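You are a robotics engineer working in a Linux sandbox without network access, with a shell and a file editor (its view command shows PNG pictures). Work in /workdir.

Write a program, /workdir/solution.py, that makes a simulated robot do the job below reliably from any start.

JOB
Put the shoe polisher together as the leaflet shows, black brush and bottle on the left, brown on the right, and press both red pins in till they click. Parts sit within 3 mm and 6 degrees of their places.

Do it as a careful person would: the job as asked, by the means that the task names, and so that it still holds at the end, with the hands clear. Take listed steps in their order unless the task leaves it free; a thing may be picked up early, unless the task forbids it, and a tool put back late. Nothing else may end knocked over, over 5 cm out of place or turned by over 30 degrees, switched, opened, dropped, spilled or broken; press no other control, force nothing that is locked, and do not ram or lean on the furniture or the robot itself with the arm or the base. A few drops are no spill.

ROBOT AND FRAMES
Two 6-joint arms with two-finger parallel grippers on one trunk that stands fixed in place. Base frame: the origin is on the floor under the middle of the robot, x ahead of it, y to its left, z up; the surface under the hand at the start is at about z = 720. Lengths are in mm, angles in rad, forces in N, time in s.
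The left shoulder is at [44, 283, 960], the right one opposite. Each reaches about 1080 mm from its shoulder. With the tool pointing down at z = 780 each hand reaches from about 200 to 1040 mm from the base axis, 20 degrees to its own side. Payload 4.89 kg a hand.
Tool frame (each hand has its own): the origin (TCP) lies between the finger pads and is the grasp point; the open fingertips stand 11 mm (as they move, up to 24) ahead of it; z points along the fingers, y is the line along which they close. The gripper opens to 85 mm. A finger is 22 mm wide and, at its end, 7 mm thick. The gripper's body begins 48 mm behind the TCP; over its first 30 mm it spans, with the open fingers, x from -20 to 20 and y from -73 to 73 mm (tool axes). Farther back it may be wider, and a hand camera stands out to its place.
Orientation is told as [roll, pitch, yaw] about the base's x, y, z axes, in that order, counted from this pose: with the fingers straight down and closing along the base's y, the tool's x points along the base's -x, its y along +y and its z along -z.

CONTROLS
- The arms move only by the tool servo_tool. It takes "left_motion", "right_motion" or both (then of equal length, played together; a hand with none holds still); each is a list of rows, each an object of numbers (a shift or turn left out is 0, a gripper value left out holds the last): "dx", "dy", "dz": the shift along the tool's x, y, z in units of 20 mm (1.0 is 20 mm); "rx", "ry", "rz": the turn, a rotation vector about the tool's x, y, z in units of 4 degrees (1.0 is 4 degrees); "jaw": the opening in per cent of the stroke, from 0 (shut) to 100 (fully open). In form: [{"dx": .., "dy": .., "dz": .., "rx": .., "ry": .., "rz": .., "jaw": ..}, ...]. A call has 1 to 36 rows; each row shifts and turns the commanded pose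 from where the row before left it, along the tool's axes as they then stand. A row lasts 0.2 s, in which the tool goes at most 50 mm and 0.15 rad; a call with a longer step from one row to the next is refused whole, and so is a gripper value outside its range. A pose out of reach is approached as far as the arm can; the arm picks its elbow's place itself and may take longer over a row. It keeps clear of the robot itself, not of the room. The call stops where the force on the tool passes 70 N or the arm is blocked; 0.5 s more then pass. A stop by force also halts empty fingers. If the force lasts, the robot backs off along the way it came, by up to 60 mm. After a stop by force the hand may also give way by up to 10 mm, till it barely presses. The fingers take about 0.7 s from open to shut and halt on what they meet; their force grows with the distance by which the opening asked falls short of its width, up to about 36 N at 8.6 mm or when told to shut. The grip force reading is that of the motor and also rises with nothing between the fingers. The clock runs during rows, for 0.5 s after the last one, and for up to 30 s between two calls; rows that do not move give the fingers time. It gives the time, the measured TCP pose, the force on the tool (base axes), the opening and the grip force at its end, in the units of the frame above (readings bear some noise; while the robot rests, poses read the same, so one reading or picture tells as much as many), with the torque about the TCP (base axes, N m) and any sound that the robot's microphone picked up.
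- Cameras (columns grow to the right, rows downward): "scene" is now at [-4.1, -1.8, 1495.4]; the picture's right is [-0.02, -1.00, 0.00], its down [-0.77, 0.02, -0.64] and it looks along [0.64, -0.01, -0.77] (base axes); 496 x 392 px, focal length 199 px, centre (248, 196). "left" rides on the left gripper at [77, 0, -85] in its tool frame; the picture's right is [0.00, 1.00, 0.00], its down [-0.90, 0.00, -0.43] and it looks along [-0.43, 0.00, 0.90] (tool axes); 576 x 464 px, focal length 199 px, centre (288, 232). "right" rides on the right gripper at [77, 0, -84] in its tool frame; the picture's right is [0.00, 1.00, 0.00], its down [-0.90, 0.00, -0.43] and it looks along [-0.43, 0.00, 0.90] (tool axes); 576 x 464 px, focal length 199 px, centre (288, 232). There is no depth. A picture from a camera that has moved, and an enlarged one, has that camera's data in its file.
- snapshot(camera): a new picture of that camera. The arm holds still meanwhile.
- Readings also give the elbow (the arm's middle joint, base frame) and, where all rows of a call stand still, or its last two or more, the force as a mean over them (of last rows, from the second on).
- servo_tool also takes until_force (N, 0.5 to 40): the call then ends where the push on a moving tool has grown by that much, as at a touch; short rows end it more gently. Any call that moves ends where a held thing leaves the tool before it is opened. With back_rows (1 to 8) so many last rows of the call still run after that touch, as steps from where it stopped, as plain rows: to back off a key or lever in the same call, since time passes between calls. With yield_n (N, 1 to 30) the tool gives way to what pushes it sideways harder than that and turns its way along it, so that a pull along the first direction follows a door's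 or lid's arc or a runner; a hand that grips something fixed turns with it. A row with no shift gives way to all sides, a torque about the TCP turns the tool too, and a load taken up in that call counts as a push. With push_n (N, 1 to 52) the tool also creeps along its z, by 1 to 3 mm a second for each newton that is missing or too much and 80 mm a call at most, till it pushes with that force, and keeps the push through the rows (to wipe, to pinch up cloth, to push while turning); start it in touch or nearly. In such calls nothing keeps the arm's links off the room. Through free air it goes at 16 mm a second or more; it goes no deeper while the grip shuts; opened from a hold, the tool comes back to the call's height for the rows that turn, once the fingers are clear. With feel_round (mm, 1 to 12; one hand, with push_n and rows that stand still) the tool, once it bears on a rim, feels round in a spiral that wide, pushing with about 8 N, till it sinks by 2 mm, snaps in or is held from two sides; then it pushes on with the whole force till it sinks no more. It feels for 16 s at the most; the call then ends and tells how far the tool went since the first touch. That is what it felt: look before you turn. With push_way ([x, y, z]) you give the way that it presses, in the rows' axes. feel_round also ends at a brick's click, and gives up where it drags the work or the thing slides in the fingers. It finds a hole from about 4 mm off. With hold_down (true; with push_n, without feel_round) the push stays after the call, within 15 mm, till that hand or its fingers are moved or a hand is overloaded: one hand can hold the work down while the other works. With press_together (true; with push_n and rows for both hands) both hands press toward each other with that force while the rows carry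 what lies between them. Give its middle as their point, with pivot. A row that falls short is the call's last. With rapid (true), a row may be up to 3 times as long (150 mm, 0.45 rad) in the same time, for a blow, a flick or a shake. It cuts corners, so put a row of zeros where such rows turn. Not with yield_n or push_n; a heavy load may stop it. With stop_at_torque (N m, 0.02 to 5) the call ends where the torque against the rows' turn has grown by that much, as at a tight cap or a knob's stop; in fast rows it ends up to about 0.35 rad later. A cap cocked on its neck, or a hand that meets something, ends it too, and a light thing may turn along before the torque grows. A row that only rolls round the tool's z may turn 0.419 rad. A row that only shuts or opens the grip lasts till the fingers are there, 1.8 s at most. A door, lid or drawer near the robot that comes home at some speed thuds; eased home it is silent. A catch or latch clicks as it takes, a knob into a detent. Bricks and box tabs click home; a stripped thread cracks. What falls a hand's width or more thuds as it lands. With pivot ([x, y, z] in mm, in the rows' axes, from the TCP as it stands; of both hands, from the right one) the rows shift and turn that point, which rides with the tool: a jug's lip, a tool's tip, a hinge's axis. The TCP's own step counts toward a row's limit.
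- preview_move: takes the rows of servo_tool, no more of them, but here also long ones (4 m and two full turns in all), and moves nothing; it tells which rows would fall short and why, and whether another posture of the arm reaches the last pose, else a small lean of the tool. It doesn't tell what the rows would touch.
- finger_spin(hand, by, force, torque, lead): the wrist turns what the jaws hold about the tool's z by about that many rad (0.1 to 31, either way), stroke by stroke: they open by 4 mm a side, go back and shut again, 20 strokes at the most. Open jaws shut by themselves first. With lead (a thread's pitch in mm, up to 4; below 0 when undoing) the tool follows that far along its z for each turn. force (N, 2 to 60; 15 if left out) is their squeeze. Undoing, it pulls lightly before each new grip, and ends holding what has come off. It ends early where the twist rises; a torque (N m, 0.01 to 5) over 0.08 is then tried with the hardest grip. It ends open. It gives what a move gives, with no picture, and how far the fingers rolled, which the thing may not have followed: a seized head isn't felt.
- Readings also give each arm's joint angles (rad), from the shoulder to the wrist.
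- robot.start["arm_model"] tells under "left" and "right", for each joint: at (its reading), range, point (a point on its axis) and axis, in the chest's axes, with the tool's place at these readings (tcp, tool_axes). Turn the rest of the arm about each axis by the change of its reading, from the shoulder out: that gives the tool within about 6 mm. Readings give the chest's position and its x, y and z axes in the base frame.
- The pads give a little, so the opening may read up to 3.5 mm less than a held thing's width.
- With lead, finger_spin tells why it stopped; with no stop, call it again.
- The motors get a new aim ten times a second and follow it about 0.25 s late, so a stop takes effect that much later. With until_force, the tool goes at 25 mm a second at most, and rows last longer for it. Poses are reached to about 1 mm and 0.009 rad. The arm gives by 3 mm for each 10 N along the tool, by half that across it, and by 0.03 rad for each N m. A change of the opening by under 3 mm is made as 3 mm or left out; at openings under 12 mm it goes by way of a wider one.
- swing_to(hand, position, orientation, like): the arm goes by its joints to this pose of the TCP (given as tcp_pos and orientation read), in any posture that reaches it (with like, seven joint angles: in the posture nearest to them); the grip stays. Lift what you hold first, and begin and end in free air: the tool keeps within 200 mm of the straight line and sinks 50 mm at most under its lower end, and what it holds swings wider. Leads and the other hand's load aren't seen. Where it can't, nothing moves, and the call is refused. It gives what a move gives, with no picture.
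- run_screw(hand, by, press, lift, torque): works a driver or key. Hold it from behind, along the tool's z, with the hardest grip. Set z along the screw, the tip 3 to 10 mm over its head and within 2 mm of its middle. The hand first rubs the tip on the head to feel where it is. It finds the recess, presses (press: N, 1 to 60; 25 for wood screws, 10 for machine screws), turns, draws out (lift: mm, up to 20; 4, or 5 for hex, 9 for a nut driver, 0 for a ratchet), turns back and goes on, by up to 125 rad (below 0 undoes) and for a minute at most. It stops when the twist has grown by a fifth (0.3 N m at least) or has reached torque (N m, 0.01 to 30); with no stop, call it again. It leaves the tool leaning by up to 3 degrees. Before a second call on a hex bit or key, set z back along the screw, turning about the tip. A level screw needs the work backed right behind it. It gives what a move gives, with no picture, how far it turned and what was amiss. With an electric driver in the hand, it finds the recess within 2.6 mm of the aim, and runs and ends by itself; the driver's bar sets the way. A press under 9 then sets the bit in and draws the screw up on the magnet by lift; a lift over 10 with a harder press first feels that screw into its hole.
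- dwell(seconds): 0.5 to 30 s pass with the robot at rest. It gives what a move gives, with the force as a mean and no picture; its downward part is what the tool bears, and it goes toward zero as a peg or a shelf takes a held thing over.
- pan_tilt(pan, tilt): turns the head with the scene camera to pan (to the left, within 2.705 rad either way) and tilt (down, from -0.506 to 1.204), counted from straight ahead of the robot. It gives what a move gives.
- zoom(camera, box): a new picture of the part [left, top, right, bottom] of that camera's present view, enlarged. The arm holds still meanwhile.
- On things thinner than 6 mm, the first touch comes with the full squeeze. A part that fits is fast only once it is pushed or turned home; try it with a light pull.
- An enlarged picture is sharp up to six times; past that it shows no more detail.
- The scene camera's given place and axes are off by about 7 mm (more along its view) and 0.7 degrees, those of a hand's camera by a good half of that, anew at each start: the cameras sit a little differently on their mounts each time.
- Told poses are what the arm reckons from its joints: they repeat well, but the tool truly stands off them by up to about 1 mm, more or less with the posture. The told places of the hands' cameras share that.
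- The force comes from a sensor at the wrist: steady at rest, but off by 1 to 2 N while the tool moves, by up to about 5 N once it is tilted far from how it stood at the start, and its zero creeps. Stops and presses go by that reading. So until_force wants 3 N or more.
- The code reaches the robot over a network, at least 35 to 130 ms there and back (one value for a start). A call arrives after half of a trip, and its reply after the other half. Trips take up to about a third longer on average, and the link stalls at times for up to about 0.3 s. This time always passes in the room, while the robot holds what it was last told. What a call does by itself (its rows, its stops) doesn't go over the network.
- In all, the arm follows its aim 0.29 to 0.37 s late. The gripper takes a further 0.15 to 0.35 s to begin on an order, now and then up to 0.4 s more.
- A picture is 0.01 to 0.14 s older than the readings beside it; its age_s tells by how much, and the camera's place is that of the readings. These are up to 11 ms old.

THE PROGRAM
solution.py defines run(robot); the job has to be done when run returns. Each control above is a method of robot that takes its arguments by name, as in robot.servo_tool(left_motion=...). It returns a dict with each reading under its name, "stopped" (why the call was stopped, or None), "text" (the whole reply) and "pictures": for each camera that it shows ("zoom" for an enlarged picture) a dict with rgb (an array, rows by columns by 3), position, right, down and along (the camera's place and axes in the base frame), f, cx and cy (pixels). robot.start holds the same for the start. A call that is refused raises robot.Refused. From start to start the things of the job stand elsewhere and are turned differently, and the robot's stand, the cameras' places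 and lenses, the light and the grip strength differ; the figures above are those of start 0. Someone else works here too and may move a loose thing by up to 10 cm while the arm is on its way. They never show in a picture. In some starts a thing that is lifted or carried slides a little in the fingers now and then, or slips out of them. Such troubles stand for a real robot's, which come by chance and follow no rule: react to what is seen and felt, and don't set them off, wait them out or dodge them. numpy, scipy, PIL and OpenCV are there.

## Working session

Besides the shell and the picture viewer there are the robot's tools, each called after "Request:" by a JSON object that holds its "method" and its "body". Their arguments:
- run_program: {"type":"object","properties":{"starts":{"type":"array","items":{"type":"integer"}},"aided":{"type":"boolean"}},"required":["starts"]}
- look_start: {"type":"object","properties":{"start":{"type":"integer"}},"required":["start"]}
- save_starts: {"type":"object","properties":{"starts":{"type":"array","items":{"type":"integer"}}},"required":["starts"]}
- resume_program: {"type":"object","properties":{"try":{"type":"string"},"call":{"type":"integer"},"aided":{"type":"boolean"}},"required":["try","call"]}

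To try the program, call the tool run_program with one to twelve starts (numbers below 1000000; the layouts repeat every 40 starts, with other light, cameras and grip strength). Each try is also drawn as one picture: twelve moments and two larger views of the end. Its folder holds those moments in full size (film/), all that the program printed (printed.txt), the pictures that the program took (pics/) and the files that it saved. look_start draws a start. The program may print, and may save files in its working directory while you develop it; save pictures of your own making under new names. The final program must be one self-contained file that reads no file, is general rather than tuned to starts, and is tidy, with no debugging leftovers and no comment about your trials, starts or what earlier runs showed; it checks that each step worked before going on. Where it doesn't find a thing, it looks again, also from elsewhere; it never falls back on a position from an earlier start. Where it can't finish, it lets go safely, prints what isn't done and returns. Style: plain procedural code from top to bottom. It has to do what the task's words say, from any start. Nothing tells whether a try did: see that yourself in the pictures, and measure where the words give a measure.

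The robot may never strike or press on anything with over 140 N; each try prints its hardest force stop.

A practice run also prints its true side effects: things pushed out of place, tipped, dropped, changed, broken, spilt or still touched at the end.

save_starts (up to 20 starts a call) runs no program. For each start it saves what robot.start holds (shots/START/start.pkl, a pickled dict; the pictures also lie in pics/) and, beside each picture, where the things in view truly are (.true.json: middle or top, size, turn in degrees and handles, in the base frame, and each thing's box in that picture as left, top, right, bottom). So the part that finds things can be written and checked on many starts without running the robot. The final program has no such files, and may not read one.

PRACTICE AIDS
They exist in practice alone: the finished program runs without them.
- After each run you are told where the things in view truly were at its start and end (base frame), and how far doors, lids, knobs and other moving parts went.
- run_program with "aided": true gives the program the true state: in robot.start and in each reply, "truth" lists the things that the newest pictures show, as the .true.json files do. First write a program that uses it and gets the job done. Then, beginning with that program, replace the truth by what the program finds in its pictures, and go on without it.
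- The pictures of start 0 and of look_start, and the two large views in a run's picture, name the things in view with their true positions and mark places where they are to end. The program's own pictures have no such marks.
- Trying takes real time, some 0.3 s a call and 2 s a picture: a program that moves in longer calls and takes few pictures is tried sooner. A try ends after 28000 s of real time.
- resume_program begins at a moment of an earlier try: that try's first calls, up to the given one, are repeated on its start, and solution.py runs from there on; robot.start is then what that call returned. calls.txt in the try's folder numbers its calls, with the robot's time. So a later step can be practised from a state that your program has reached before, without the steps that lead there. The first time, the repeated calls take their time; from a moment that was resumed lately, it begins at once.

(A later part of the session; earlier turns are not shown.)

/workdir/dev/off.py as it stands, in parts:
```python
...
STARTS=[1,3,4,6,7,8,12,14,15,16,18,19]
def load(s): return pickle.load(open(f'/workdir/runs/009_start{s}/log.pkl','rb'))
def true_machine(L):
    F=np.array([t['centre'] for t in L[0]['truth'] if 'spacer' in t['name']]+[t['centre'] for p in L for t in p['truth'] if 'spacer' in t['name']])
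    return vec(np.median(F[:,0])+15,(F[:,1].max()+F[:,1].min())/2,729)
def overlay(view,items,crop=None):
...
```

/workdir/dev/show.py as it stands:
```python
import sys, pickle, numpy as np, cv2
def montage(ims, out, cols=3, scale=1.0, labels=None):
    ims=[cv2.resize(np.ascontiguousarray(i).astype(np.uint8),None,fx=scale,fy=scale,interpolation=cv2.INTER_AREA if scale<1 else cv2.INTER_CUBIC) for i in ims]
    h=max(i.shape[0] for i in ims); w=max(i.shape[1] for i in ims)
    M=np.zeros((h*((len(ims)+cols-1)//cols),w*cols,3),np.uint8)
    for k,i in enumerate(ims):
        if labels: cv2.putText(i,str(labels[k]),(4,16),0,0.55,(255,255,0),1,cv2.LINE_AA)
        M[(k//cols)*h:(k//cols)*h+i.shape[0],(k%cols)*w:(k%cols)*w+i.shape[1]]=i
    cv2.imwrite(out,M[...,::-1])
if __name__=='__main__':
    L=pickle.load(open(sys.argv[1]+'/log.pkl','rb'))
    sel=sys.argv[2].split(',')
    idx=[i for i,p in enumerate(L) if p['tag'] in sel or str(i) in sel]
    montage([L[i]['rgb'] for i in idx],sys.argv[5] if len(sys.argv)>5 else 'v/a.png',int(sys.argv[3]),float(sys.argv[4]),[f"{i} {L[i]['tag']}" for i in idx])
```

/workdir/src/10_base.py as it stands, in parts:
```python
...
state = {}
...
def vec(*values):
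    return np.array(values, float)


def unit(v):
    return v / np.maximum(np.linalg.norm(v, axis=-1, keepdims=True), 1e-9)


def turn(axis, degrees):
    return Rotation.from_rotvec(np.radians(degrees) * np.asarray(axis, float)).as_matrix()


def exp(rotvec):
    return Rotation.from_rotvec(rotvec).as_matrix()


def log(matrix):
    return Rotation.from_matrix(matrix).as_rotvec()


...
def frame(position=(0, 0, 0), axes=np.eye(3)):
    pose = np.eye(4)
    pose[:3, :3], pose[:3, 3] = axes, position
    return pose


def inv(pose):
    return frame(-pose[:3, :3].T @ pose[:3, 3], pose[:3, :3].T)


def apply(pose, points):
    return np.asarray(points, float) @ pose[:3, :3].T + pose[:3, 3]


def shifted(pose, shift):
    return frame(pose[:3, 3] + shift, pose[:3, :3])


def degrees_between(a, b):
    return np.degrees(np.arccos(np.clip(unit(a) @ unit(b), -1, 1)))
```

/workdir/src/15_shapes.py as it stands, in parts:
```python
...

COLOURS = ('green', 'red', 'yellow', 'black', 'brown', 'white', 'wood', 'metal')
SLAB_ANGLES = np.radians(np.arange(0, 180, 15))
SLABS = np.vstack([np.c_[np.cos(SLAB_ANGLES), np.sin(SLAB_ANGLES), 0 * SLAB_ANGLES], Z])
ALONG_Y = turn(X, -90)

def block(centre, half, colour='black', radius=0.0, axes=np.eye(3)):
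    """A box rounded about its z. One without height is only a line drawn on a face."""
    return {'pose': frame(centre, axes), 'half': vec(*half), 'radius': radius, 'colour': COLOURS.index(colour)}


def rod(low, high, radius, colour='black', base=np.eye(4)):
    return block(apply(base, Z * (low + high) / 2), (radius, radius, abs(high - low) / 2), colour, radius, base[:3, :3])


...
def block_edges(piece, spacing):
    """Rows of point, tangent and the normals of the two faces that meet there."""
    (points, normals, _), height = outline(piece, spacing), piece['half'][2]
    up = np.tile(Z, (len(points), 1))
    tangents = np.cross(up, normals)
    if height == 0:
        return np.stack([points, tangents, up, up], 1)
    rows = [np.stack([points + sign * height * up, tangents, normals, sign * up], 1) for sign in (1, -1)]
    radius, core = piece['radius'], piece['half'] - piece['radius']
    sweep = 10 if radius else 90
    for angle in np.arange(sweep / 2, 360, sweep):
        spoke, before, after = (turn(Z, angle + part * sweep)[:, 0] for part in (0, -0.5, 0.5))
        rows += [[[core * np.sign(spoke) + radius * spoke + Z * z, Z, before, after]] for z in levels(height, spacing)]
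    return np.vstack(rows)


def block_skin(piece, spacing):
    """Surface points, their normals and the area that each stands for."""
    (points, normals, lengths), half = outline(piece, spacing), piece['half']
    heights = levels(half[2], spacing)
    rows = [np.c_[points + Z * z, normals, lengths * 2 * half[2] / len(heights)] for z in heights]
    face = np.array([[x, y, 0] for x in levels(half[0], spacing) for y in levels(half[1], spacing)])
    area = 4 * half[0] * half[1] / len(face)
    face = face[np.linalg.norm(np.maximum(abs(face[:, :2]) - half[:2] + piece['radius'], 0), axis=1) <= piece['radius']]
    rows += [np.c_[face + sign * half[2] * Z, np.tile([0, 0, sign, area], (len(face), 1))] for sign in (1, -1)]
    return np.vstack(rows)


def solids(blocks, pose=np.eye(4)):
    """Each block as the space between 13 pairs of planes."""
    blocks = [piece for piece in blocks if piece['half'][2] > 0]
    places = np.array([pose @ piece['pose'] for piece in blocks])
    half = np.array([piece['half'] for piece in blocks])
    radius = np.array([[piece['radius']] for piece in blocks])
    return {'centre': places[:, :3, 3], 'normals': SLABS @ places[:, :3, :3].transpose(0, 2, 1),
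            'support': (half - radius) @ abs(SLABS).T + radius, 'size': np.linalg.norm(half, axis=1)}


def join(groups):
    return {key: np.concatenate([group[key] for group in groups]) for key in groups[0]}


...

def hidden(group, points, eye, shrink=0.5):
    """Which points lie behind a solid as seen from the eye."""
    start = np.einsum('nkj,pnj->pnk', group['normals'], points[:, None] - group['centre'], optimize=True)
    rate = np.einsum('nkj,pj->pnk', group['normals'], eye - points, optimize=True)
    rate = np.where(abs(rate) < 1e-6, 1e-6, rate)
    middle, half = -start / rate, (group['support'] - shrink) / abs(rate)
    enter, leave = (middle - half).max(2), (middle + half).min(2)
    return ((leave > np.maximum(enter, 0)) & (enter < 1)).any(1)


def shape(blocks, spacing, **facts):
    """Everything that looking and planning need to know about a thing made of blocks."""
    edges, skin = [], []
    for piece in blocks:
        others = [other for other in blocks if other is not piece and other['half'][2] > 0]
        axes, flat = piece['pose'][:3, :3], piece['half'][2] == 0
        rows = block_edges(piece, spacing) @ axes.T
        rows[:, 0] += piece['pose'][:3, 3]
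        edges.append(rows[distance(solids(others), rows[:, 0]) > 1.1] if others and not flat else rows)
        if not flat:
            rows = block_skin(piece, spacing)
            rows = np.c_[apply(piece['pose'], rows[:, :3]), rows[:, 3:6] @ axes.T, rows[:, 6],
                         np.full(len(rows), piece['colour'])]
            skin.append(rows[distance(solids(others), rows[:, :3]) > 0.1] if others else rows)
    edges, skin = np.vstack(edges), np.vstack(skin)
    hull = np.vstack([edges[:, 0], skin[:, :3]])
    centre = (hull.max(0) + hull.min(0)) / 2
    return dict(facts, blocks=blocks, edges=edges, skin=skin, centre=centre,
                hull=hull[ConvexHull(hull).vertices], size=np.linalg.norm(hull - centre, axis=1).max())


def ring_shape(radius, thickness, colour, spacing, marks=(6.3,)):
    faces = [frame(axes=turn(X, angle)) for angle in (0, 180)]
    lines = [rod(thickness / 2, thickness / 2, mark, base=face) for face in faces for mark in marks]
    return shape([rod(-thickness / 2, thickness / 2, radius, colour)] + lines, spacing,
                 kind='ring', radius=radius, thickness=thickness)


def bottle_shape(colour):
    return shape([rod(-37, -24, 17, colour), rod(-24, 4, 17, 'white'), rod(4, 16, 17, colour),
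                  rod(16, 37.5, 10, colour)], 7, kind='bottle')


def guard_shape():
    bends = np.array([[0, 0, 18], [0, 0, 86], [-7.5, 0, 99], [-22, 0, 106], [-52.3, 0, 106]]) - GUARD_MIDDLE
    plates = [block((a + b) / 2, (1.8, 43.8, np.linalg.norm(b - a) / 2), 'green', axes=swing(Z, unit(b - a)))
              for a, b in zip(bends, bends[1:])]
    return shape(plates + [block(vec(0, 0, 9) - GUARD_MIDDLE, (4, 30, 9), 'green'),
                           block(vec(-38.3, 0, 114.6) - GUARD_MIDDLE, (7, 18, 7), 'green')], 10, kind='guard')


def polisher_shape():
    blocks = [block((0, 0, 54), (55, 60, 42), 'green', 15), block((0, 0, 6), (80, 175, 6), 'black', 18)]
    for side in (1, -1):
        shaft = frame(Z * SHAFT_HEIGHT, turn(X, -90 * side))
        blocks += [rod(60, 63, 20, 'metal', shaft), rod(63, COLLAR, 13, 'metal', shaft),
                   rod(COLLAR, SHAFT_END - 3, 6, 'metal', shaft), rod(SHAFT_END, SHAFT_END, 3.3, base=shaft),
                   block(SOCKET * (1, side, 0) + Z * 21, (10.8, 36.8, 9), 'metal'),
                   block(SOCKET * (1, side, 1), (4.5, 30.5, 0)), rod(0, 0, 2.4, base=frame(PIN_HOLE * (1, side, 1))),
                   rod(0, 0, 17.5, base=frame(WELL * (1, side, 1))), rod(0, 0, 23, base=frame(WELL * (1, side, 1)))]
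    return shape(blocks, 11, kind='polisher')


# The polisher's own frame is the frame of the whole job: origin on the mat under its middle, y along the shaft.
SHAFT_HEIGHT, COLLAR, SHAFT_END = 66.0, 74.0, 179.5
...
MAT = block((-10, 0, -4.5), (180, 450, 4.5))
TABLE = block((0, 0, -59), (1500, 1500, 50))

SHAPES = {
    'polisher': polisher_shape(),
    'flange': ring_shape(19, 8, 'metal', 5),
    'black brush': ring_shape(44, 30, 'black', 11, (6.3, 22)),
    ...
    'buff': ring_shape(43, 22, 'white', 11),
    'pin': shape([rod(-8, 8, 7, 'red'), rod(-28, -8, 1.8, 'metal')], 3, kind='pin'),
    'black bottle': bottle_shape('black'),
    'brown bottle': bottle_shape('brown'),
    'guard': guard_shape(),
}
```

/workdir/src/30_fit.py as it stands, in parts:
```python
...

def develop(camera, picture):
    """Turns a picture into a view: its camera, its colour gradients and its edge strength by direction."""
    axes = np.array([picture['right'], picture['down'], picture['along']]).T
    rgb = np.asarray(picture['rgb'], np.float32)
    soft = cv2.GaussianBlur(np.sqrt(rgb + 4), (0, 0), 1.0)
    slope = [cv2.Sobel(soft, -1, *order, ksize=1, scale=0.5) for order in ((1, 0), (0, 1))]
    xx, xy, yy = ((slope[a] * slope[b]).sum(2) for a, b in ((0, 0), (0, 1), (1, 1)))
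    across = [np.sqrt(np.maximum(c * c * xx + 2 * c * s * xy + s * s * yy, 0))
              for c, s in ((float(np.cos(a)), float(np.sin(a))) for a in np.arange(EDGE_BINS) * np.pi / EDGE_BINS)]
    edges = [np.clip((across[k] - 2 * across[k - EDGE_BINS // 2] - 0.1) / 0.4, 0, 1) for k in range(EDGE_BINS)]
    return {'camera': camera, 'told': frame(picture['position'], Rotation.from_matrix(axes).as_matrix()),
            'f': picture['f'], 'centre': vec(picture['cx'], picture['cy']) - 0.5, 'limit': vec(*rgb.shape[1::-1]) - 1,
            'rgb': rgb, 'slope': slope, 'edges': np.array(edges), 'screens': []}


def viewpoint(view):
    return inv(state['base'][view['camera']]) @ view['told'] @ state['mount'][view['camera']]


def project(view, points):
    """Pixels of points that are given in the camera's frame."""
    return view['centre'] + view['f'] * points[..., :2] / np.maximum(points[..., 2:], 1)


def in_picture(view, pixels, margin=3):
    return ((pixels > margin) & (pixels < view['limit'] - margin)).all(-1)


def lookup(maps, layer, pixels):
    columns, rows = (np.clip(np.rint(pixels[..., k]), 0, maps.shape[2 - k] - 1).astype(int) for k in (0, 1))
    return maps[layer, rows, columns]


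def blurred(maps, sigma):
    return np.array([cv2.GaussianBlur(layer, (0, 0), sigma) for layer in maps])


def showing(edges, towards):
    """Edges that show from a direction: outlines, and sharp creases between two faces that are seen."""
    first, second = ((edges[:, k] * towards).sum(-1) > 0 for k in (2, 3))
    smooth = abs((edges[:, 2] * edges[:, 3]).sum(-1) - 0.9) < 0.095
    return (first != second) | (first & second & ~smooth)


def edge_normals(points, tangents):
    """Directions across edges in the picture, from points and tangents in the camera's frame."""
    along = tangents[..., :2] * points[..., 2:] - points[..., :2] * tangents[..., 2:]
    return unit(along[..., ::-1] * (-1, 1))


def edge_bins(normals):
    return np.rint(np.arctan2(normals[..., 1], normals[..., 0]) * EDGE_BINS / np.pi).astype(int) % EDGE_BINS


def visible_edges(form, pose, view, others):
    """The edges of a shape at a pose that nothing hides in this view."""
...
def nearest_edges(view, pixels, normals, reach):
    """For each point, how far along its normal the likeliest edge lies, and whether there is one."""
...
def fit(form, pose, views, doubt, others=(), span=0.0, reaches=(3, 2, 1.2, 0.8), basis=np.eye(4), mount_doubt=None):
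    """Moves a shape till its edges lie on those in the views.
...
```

```bash
cd /workdir && python3 - <<'E'
p='/workdir/src/15_shapes.py'; s=open(p).read()
s=s.replace("""COLOURS = ('green', 'red', 'yellow', 'black', 'brown', 'white', 'wood', 'metal')
""","""# Ranges of log(red / green), log(blue / green) and log(brightness) in a picture that is balanced on the mat.
COLOURS = {
    'green': ((-3, -0.2), (-1, -0.03), (-4, 2)),
    'red': ((0.75, 4), (-0.6, 0.3), (-2, 2)),
    'yellow': ((0, 0.45), (-4, -0.65), (-1.2, 2)),
    'black': ((-0.3, 0.2), (-0.3, 0.2), (-5, -0.75)),
    'brown': ((0.32, 0.8), (-0.9, -0.15), (-3, 0.1)),
    'white': ((-0.11, 0.12), (-0.27, 0.03), (-0.5, 2)),
    'wood': ((0.1, 0.33), (-0.6, -0.18), (-0.8, 2)),
    'metal': ((-0.12, 0.13), (-0.22, 0.08), (-0.9, 2)),
}
MAT_COLOUR = vec(95, 115, 135)
""").replace("'colour': COLOURS.index(colour)}","'colour': list(COLOURS).index(colour)}")
s=s.replace("""def shape(blocks, spacing, **facts):
    \"\"\"Everything that looking and planning need to know about a thing made of blocks.\"\"\"""","""def shape(blocks, spacing, rests=(np.eye(3),), **facts):
    \"\"\"What looking and planning need to know of a thing made of blocks; rests are the ways it can lie.\"\"\"""")
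s=s.replace("""    centre = (hull.max(0) + hull.min(0)) / 2
    return dict(facts, blocks=blocks, edges=edges, skin=skin, centre=centre,
                hull=hull[ConvexHull(hull).vertices], size=np.linalg.norm(hull - centre, axis=1).max())""","""    return dict(facts, blocks=blocks, edges=edges, skin=skin, hull=hull[ConvexHull(hull).vertices],
                rests=[frame(-Z * (hull @ axes[2]).min(), axes) for axes in rests],
                size=np.linalg.norm(hull, axis=1).max())""")
s=s.replace("""+ lines, spacing,
""","""+ lines, spacing, (ALONG_Y, np.eye(3)),
""").replace("""colour)], 7, kind='bottle')""","""colour)], 7, (np.eye(3), ALONG_Y), kind='bottle')""")
s=s.replace("""(7, 18, 7), 'green')], 10, kind='guard')""","""(7, 18, 7), 'green')], 10,
                 (turn(Y, -65), np.eye(3), turn(Y, 90), turn(X, 90), turn(X, -90)), kind='guard')""")
s=s.replace("""'metal')], 3, kind='pin')""","""'metal')], 3, (ALONG_Y, turn(X, 180)), kind='pin')""")
s=s.replace("""    'guard': guard_shape(),
""","""    'guard': guard_shape(),
    'post': shape([rod(-11, 11, 8, 'wood'), rod(11, 11, 2.4)], 4, kind='fixture'),
    'stand': shape([block((0, 0, 0), (11, 37, 8.5), 'wood'), block((0, 0, 8.5), (5, 31, 0))], 7, kind='fixture'),
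""")
s=s.replace("""        rows += [[[core * np.sign(spoke)""","""        rows += [[[core * np.sign(spoke)""")
s=s.replace("""    rows += [np.c_[face""","""    rows += [np.c_[face""")
s=s.replace("""TABLE = block""","""PLATE = block((0, 0, 6), (80, 175, 6), 'black', 18)
TABLE = block""").replace("block((0, 0, 6), (80, 175, 6), 'black', 18)]","PLATE]")
open(p,'w').write(s)
p='/workdir/src/30_fit.py'; s=open(p).read()
s=s.replace('''def develop(camera, picture):
    """Turns a picture into a view: its camera, its colour gradients and its edge strength by direction."""''','''def likeness(rgb):
    """For each colour, how well every pixel fits it, from -1 to 1."""
    bluish = (rgb[..., 2] > 1.25 * rgb[..., 0] + 3) & (rgb[..., 2] > 1.08 * rgb[..., 1])
    mat = np.median(rgb[bluish], 0) if bluish.mean() > 0.04 else MAT_COLOUR
    red, green, blue = cv2.split(cv2.GaussianBlur(rgb, (0, 0), 0.8) * (MAT_COLOUR / mat).astype(np.float32) + 6)
    traits = np.log(red / green), np.log(blue / green), np.log((red + green + blue) / 360)
    return np.array([np.clip(np.min([np.minimum(trait - low, high - trait) / softness for trait, (low, high), softness
                                     in zip(traits, ranges, (0.04, 0.04, 0.2))], 0), -1, 1)
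                     for ranges in COLOURS.values()])


def develop(camera, picture):
    """Turns a picture into a view: its camera, its colours, its gradients and its edge strength by direction."""''')
s=s.replace("""'edges': np.array(edges), 'screens': []}""","""'edges': np.array(edges), 'colours': likeness(rgb), 'screens': []}""")
open(p,'w').write(s)
E
cat > src/35_search.py <<'E'
# ---------------------------------------------------------------- searching

def over(piece, points):
    return (abs(points[..., :2] - piece['pose'][:2, 3]) < piece['half'][:2]).all(-1)


def ground(points):
    """The height of what lies under points: the polisher's plate, the mat or the table."""
    return np.where(over(PLATE, points), 12.0, np.where(over(MAT, points), 0.0, -9.0))


def open_pixels(view, others):
    """Where in a view no known thing is; what is flat doesn't count."""
    mask = np.ones(view['edges'].shape[1:], np.uint8)
    into = inv(viewpoint(view))
    for group in others + view['screens']:
        for corners in group['corners'][group['corners'][..., 2].max(1) > 13]:
            seen = apply(into, corners)
            if (seen[:, 2] > 8).sum() > 2:
                pixels = np.clip(project(view, seen[seen[:, 2] > 8]), -8000, 8000)
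                cv2.fillConvexPoly(mask, cv2.convexHull(np.rint(pixels).astype(np.int32)), 0)
    return mask.astype(np.float32)


def evidence(view, mask, around, size):
    """A view's colours and edges without the known things, at two scales that suit a shape of this size."""
    into = inv(viewpoint(view))
    pixels = size * view['f'] / max(apply(into, around)[2], 60)
    shrink = min(1.0, 45 / pixels)
    colours, edges = (np.array([cv2.resize(layer * mask, None, fx=shrink, fy=shrink, interpolation=cv2.INTER_AREA)
                                for layer in layers]) for layers in (view['colours'], view['edges']))
    scales = []
    for sigma in (max(0.09 * pixels * shrink, 1.3), max(0.03 * pixels * shrink, 0.8)):
        lines = blurred(edges, sigma)
        lines = np.clip((lines - 0.6 * lines.mean(0)) * (1 + sigma), 0, 1)
        scales.append([np.pad(maps, ((0, 0), (1, 1), (1, 1))) for maps in (blurred(colours, sigma), lines)])
    return {'into': into, 'f': view['f'] * shrink, 'centre': (view['centre'] + 0.5) * shrink + 0.5, 'scales': scales}


def rate(form, poses, clues, scale):
    """How well a shape at each of many poses explains the colours and edges."""
    skin, edges = form['few skin'], form['few edges']
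    total = np.zeros(len(poses))
    for clue in clues:
        colours, lines = clue['scales'][scale]
        placed = (clue['into'] @ poses).astype(np.float32)
        axes, origins = placed[:, :3, :3].transpose(0, 2, 1), placed[:, None, :3, 3]
        eyes = -(origins @ placed[:, :3, :3])
        facing = np.maximum((unit(eyes[:, 0]) @ skin[:, 3:6].T), 0) * skin[:, 6]
        shades = lookup(colours, skin[:, 7].astype(int), project(clue, skin[:, :3] @ axes + origins))
        total += (facing * shades).sum(1) / (0.5 * facing.sum(1) + skin[:, 6].sum() / 8)
        pose_index, edge_index = np.nonzero(showing(edges, eyes - edges[:, 0]))
        seen, tangents = (np.einsum('ni,nij->nj', edges[edge_index, k], axes[pose_index]) for k in (0, 1))
        seen += origins[pose_index, 0]
        hits = lookup(lines, edge_bins(edge_normals(seen, tangents)), project(clue, seen))
        total += 2 * np.bincount(pose_index, hits, len(poses)) / np.maximum(np.bincount(pose_index, None, len(poses)), 1)
    return total / len(clues)


def jostle(poses, mm, degrees, rng):
    """Copies of poses, each shifted and turned at random; mm and degrees are the spreads along x, y, z."""
    moved = poses.copy()
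    moved[:, :3, 3] += rng.normal(0, 1, (len(poses), 3)) * mm
    moved[:, :3, :3] = exp(np.radians(rng.normal(0, 1, (len(poses), 3)) * degrees)) @ poses[:, :3, :3]
    return moved


def best_poses(form, spot, clues, rng):
    """The poses near a spot that explain the views best: many tries, of which the better ones are refined."""
    size, count = form['size'], 900
    tries = []
    for rest in form['rests']:
        poses = np.tile(shifted(rest, vec(*spot[:2], ground(spot))), (count, 1, 1))
        poses[:, :3, :3] = exp(rng.uniform(-np.pi, np.pi, (count, 1)) * Z) @ rest[:3, :3]
        poses = jostle(poses, vec(0.25, 0.25, 0) * size, 0, rng)
        if form['kind'] == 'guard':
            poses[::2] = jostle(poses[::2], 0, vec(18, 18, 0), rng)
            poses[::2, 2, 3] = ground(spot) - (poses[::2, 2, :3] @ form['hull'].T).min(1)
        tries.append(poses[np.argsort(-rate(form, poses, clues, 0))[:48 // len(form['rests'])]])
    poses = np.vstack(tries)
    for stage, spread in enumerate((1, 1, 0.7, 0.7, 0.5, 0.5, 0.35, 0.25, 0.2, 0.12, 0.08)):
        lean = 1 if form['kind'] == 'guard' or stage > 5 else 0
        brood = jostle(np.repeat(poses, 24, 0), spread * size * vec(0.12, 0.12, 0.08 * lean),
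                       spread * vec(7 * lean, 7 * lean, 12), rng).reshape(-1, 24, 4, 4)
        brood[:, 0] = poses
        scores = rate(form, brood.reshape(-1, 4, 4), clues, int(stage > 5)).reshape(-1, 24)
        order = np.argsort(-scores.max(1))[:max(int(0.75 * len(poses)), 4)]
        poses = brood[order, scores[order].argmax(1)]
    return poses[:3]


def colour_share(form, pose, views, others):
    """The share of a shape's visible skin that has its colour, and how many views see a good part of it."""
    skin = form['few skin']
    points, normals = apply(pose, skin[:, :3]), skin[:, 3:6] @ pose[:3, :3].T
    agreed, total, witnesses = 0.0, 1e-6, 0
    for view in views:
        camera = viewpoint(view)
        weights = np.maximum((unit(camera[:3, 3] - points) * normals).sum(1), 0) * skin[:, 6]
        seen = apply(inv(camera), points)
        pixels = project(view, seen)
        free = in_picture(view, pixels) & (seen[:, 2] > 25) & (weights > 0)
        free[free] = ~hidden(join(others + view['screens'] + [solids([TABLE])]), points[free], camera[:3, 3])
        agreed += weights[free] @ (lookup(view['colours'], skin[free, 7].astype(int), pixels[free]) + 1) / 2
        total += weights[free].sum()
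        witnesses += weights[free].sum() > 0.35 * weights.sum()
    return agreed / total, witnesses


def settle(form, pose, views, others, doubt, span=0.0, basis=np.eye(4)):
    """Fits a shape from a rough pose; returns the pose and a mark from 0 to 1 for how well it fits."""
    reach = np.clip(form['size'] / 12, 2, 4)
    pose, support, _ = fit(form, pose, views, doubt, others, span, (reach, reach, 0.7 * reach, 1.2, 0.9), basis)
    share, witnesses = colour_share(form, pose, views, others)
    return pose, np.sqrt(support * share) if witnesses >= min(2, len(views)) else 0.0


def seek(form, views, others, low, high, count=1):
    """Looks for things of one shape between two corners on the table; returns (pose, mark), the best first."""
    rng = np.random.default_rng(len(views))
    step = max(form['size'] / 4, 4.0)
    spots = np.stack(np.meshgrid(np.arange(low[0], high[0], step), np.arange(low[1], high[1], step), 0.0), -1)[:, :, 0]
    colour = np.bincount(form['skin'][:, 7].astype(int), form['skin'][:, 6]).argmax()
    masks = [open_pixels(view, others) for view in views]
    votes = np.zeros(spots.shape[:2])
    for rest in form['rests'][:2]:
        points = spots + (ground(spots) + rest[2, 3])[..., None] * Z
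        shades, weights = 0.0, 0.0
        for view, mask in zip(views, masks):
            seen = apply(inv(viewpoint(view)), points)
            sigma = 0.2 * form['size'] * view['f'] / max(np.median(seen[..., 2]), 150)
            pixels = project(view, seen)
            shade, weight = blurred([mask * (view['colours'][colour] + 1) / 2, mask], np.clip(sigma, 1, 20))
            inside = in_picture(view, pixels) & (seen[..., 2] > 25)
            shades, weights = shades + inside * lookup(shade[None], 0, pixels), weights + inside * lookup(weight[None], 0, pixels)
        votes = np.maximum(votes, shades / (weights + 0.7))
    votes -= 0.7 * cv2.GaussianBlur(votes, (0, 0), 6)
    found = []
    for _ in range(count + 3):
        peak = np.unravel_index(votes.argmax(), votes.shape)
        if votes[peak] < 0.07 or sum(mark > SURE for _, mark in found) >= count:
            break
        spot = spots[peak]
        near = sorted(range(len(views)), key=lambda k: -sharpness(views[k], spot + form['rests'][0][:3, 3]))[:4]
        near = [k for k in near if sharpness(views[k], spot + form['rests'][0][:3, 3]) > 0]
        known = others + [solids(form['blocks'], pose) for pose, mark in found if mark > FAIR]
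        clues = [evidence(views[k], open_pixels(views[k], known), spot, form['size']) for k in near]
        votes[np.linalg.norm(spots - spot, axis=2) < form['size']] = 0
        if clues:
            found.append(max((settle(form, pose, [views[k] for k in near], known, (4, 4, 4, 6, 6, 6))
                              for pose in best_poses(form, spot, clues, rng)), key=lambda result: result[1]))
    return sorted((result for result in found if result[1] > FAIR), key=lambda result: -result[1])[:count]


def sharpness(view, point):
    """Pixels for each mm at a point, or 0 where the view doesn't hold it."""
    camera = viewpoint(view)
    seen = apply(inv(camera), point)
    covered = view['screens'] and hidden(join(view['screens']), point[None], camera[:3, 3])[0]
    return view['f'] / seen[2] if seen[2] > 25 and in_picture(view, project(view, seen)) and not covered else 0.0


FAIR, SURE = 0.3, 0.7

E
python3 - <<'E'
p='/workdir/src/15_shapes.py'; s=open(p).read()
s=s.replace("""    return {'centre': places[:, :3, 3], 'normals': SLABS @ places[:, :3, :3].transpose(0, 2, 1),
            'support': (half - radius) @ abs(SLABS).T + radius, 'size': np.linalg.norm(half, axis=1)}""","""    axes = places[:, :3, :3].transpose(0, 2, 1)
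    corners = (half - radius * (1, 1, 0))[:, None] * np.sign(SPOKES) + radius[:, None] * SPOKES * (1, 1, 0)
    return {'centre': places[:, :3, 3], 'normals': SLABS @ axes, 'support': (half - radius) @ abs(SLABS).T + radius,
            'corners': corners @ axes + places[:, None, :3, 3], 'size': np.linalg.norm(half, axis=1)}""")
s=s.replace("ALONG_Y = ","SPOKES = np.array([turn(Z, angle) @ X + sign * Z for angle in range(15, 360, 30) for sign in (1, -1)])\nALONG_Y = ")
s=s.replace("""    return dict(facts, blocks=blocks, edges=edges, skin=skin, hull=hull[ConvexHull(hull).vertices],
                rests=[frame(-Z * (hull @ axes[2]).min(), axes) for axes in rests],
                size=np.linalg.norm(hull, axis=1).max())""","""    rng = np.random.default_rng(0)
    return {**facts, 'blocks': blocks, 'edges': edges, 'skin': skin, 'hull': hull[ConvexHull(hull).vertices],
            'few edges': rng.permutation(edges)[:250].astype(np.float32),
            'few skin': rng.permutation(skin)[:170].astype(np.float32),
            'rests': [frame(-Z * (hull @ axes[2]).min(), axes) for axes in rests],
            'size': np.linalg.norm(hull, axis=1).max()}""")
# constants before the shape builders
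i=s.index("# The polisher's own frame"); j=s.index("SHAPES = {")
c=s[i:j]; s=s[:i]+s[j:]
s=s.replace("def ring_shape(",c+"\ndef ring_shape(")
s=s.replace('''def hidden(group, points, eye, shrink=0.5):
    """Which points lie behind a solid as seen from the eye."""
    start = np.einsum('nkj,pnj->pnk', group['normals'], points[:, None] - group['centre'], optimize=True)
    rate = np.einsum('nkj,pj->pnk', group['normals'], eye - points, optimize=True)
    rate = np.where(abs(rate) < 1e-6, 1e-6, rate)
    middle, half = -start / rate, (group['support'] - shrink) / abs(rate)
    enter, leave = (middle - half).max(2), (middle + half).min(2)
    return ((leave > np.maximum(enter, 0)) & (enter < 1)).any(1)
''','''def hidden(group, points, eye):
    """Which points lie behind a solid as seen from the eye."""
    rays, centres = points - eye, group['centre'] - eye
    closest = np.clip(rays @ centres.T / (rays ** 2).sum(1)[:, None], 0, 1)[..., None] * rays[:, None]
    ray, solid = np.nonzero(np.linalg.norm(closest - centres, axis=2) < group['size'])
    normals = group['normals'][solid]
    pace = np.einsum('nkj,nj->nk', normals, rays[ray])
    pace = np.where(abs(pace) < 1e-6, 1e-6, pace)
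    middle, half = np.einsum('nkj,nj->nk', normals, centres[solid]) / pace, (group['support'][solid] - 0.4) / abs(pace)
    enter, leave = (middle - half).max(1), (middle + half).min(1)
    return np.bincount(ray, (leave > enter) & (enter < 1) & (enter > 0), len(points)) > 0
''')
s=s.replace('''

SHAPES = {''','''

def gripper_shape(opening):
    """The hand in its tool frame, as blocks."""
    tip, inner = fingertip(opening), opening / 2
    blocks = [block((0, 0, -75), (20, 42, 27)), rod(-250, -102, 39), block((82, 0, -101), (18, 15, 17)),
              block((45, 0, -108), (20, 15, 8)), block((-42, 0, -103), (13, 20, 19))]
    for side in (1, -1):
        blocks += [block((0, side * (inner + 3.5), tip - 18.75), (11, 3.5, 18.75)),
                   block((0, side * (inner + 10.2), tip - 22), (11, 3.3, 16)),
                   block((0, side * (inner + 17), tip - 48), (15, 14, 10)),
                   block((0, side * (inner / 2 + 36), tip / 2 - 74), (19.5, 15 + inner / 8, tip / 2 + 16))]
    return blocks


def fingertip(opening):
    """How far the fingertips stand ahead of the TCP."""
    return np.sqrt(57.15 ** 2 - (opening / 2 - 5.2) ** 2) - 32.3


SHAPES = {''')
open(p,'w').write(s)
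E
cat >> dev/off.py <<'E'
NAME={'metal flange':'flange','black brush wheel':'black brush','brown brush wheel':'brown brush','yellow spacer':'spacer','felt buff':'buff','black cream bottle':'black bottle','brown cream bottle':'brown bottle','green splash guard':'guard','red locking pin':'pin'}
def views_of(L,tags):
    V=[]
    for p in L:
        if p['tag'] in tags:
            v=develop(p['hand'],p)
            if p['hand']!='scene': v['screens']=[solids(gripper_shape(p['gap']),inv(state['base'][p['hand']])@frame(p['tcp'],p['R']))]
            V.append(v)
    return V
E
cat > /tmp/t.py <<'E'
exec(open('/workdir/dev/off.py').read())
CAL=pickle.load(open('/workdir/dev/cal.pkl','rb')); ims=[]
for s in map(int,sys.argv[1:]):
    L=load(s); M=true_machine(L); state.update(base=CAL[s][0],mount=CAL[s][1])
    T={(NAME.get(t['name']),tuple(t['centre'])):t for p in L for t in p['truth']}
    V=views_of(L,['wide']); others=[solids(SHAPES['polisher']['blocks'])]; items=[]
    for n,c in (('guard',2),('buff',2),('black brush',1),('brown brush',1),('black bottle',1),('brown bottle',1),('spacer',2),('pin',2),('flange',4),('post',2),('stand',2)):
        t=time.time(); R=seek(SHAPES[n],V,others,(-215,-560) if n not in('post','stand') else (-170,-430),(235,520) if n not in('post','stand') else (160,430),c); out=f'{s} {n:12s} {time.time()-t:.1f}s '
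        for pose,mark in R:
            c=apply(pose,Z*-10 if n=='pin' else Z*0); tt=[(np.linalg.norm(vec(*k[1])-M-c),v['tilt']) for k,v in T.items() if k[0]==n] 
            e,tilt=min(tt) if tt else (0,0)
            out+=f"| m{mark:.2f} e{e:.1f} t{degrees_between(pose[:3,2],Z):.0f}/{tilt} "+(str(pose[:3,3].round()) if not tt or e>3 else '')
            others.append(solids(SHAPES[n]['blocks'],pose)); items.append((SHAPES[n],pose))
        print(out)
    ims+=[overlay(v,items) for v in V]
montage(ims,'/workdir/v/a.png',3,1)
E
python3 /tmp/t.py 4
```

```text
4 guard        4.2s | m0.83 e0.3 t64/65 | m0.80 e0.4 t64/64 
4 buff         1.1s | m0.81 e1.6 t90/90 | m0.72 e382.1 t90/90 [-239. -217.   35.]
4 black brush  4.2s | m0.62 e0.9 t88/90 
4 brown brush  4.3s | m0.57 e0.6 t92/90 
4 black bottle 3.3s | m0.73 e0.1 t0/0 
4 brown bottle 0.8s | m0.73 e0.5 t0/0 
4 spacer       4.2s | m0.62 e1.1 t92/90 | m0.61 e1.1 t92/90 
4 pin          1.5s | m0.67 e1.2 t95/90 | m0.56 e1.4 t94/90 
4 flange       4.7s | m0.70 e0.3 t90/90 | m0.68 e0.8 t90/90 | m0.45 e275.8 t106/90 [258. 253.  12.]| m0.44 e285.5 t101/90 [259. 210.  10.]
4 post         3.5s | m0.63 e0.0 t0/0 [ -95. -340.   10.]| m0.63 e0.0 t1/0 [-95. 340.  11.]
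4 stand        3.6s | m0.75 e0.0 t28/0 [177. 242.  14.]| m0.61 e0.0 t2/0 [146. 243.   7.]
```

View /workdir/v/a.png

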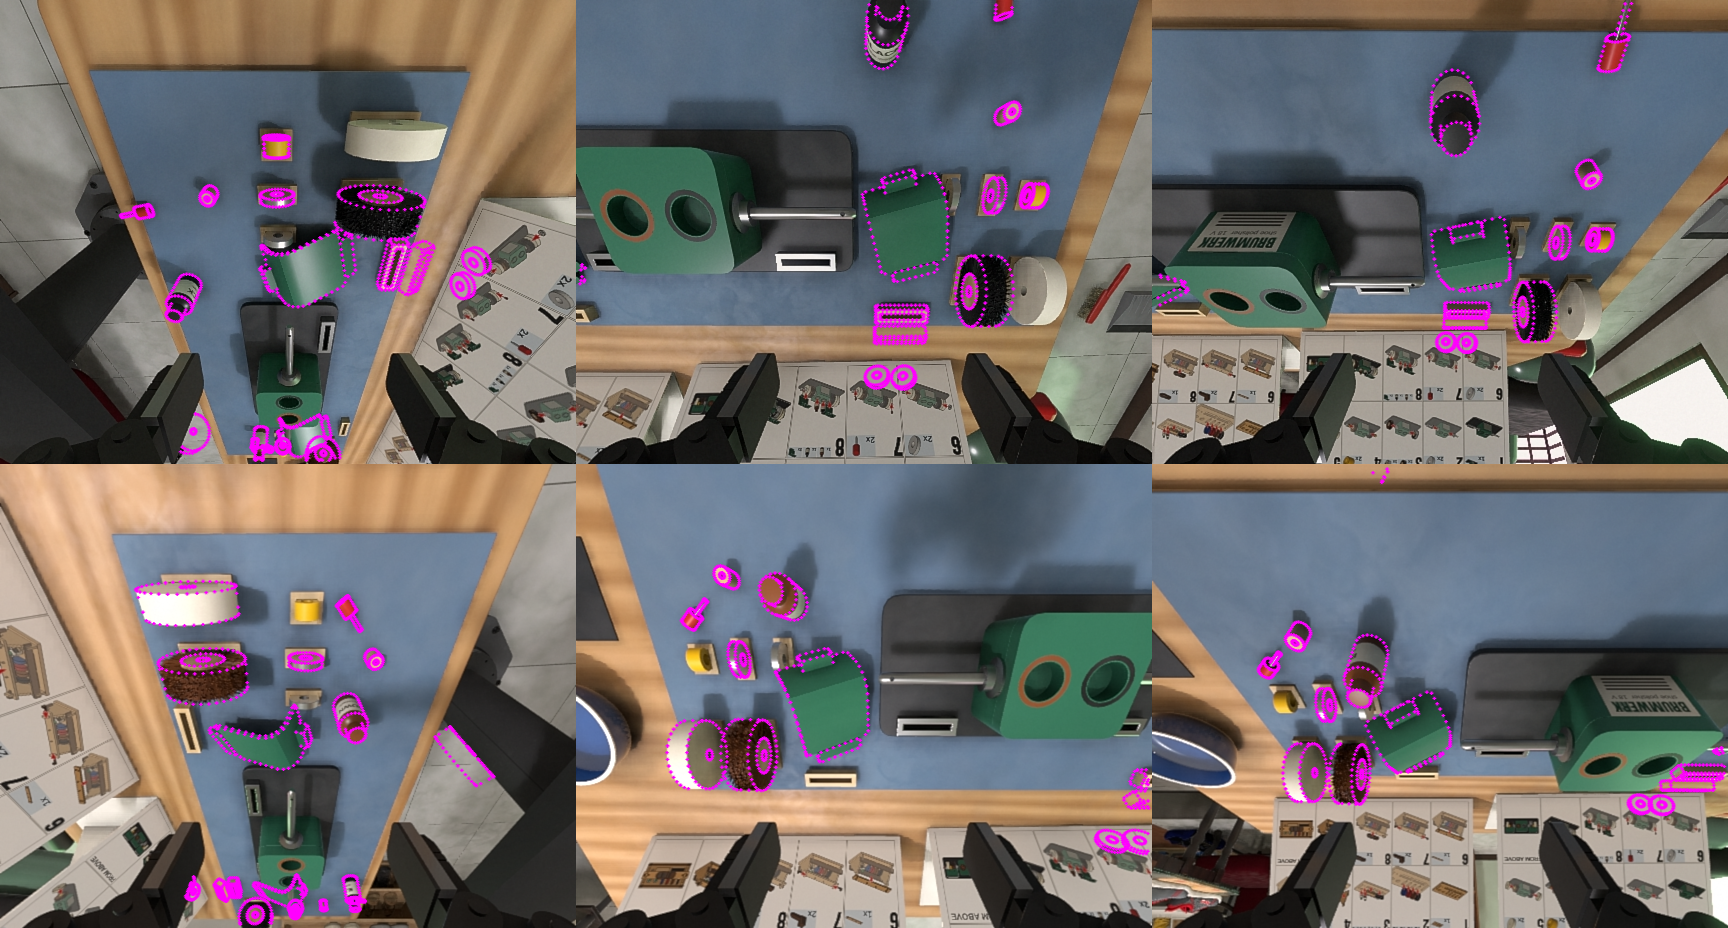

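```bash
cd /workdir && cat > /tmp/t.py <<'E'
exec(open('/workdir/dev/off.py').read())
CAL=pickle.load(open('/workdir/dev/cal.pkl','rb')); D=[]
for s in STARTS:
    L=load(s); state.update(base=CAL[s][0],mount=CAL[s][1]); M=true_machine(L)
    D+=[(s,v) for v in views_of(L,['wide'])]
    print(s,M,{(t['name'],tuple((vec(*t['centre'])-M).tolist()),t['yaw'],tuple(t['size'])) for p in L for t in p['truth'] if t['name'] not in NAME})
def score(blocks,occ):
    f=shape(blocks,5); t=[]
    for s,v in D[::1]:
        state.update(base=CAL[s][0],mount=CAL[s][1])
        e=visible_edges(f,np.eye(4),v,occ)
        if len(e)<3: continue
        into=inv(viewpoint(v)); seen=apply(into,e[:,0]); n=edge_normals(seen,e[:,1]@into[:3,:3].T)
        o,ok=nearest_edges(v,project(v,seen),n,np.full(len(e),2.)); t.append(ok*np.exp(-(o/0.6)**2))
    return np.concatenate(t).mean()
def opt(name,f,x,occ=[]):
    x=np.array(x,float); b=score(f(*x),occ)
    for st in (3,2,1,1,.5):
        for k in range(len(x)):
            for d in (st,-st):
                y=x.copy(); y[k]+=d; c=score(f(*y),occ)
                if c>b: x,b=y,c
    print(name,x,round(b,2))
def ring(n,x,y): return [solids(SHAPES[n]['blocks'],frame((x,s*y,SHAPES[n]['radius']*.97),ALONG_Y)) for s in (1,-1)]
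def crad(x,y): return lambda a,b,h:[block((x,s*y,h/2),(a,b,h/2)) for s in (1,-1)]
opt('flange',crad(-15,340),(24,10,10),ring('flange',-15,340))
opt('spacer',crad(-15,390),(18,14,8),ring('spacer',-15,390))
opt('buff',crad(95,402),(40,18,14),ring('buff',95,402))
opt('brush',crad(95,335),(42,22,14),ring('black brush',95,335))
opt('stand',crad(145,243),(11,37,16))
opt('post',lambda r,h:[rod(0,h,r,base=frame((-95,s*340,0))) for s in (1,-1)],(8,22))
E
python3 /tmp/t.py; python3 dev/show.py runs/004_start0 0,1 2 1
```

```text
1 [700.  30. 729.] set()
3 [650.  30. 729.] set()
4 [600.  30. 729.] set()
6 [650. -70. 729.] set()
7 [ 750. -120.  729.] set()
8 [ 700.5 -119.5  729. ] set()
12 [600. -70. 729.] set()
14 [800.  80. 729.] set()
15 [700.  30. 729.] set()
16 [750.  30. 729.] set()
18 [ 650. -120.  729.] set()
19 [800. -20. 729.] set()
flange [23.  7. 12.] 0.36
spacer [17.  12.   4.5] 0.36
buff [34.5 18.  16. ] 0.29
brush [35.  21.5  7.5] 0.37
stand [10.5 36.  15. ] 0.46
post [ 7.5 21.5] 0.58
```

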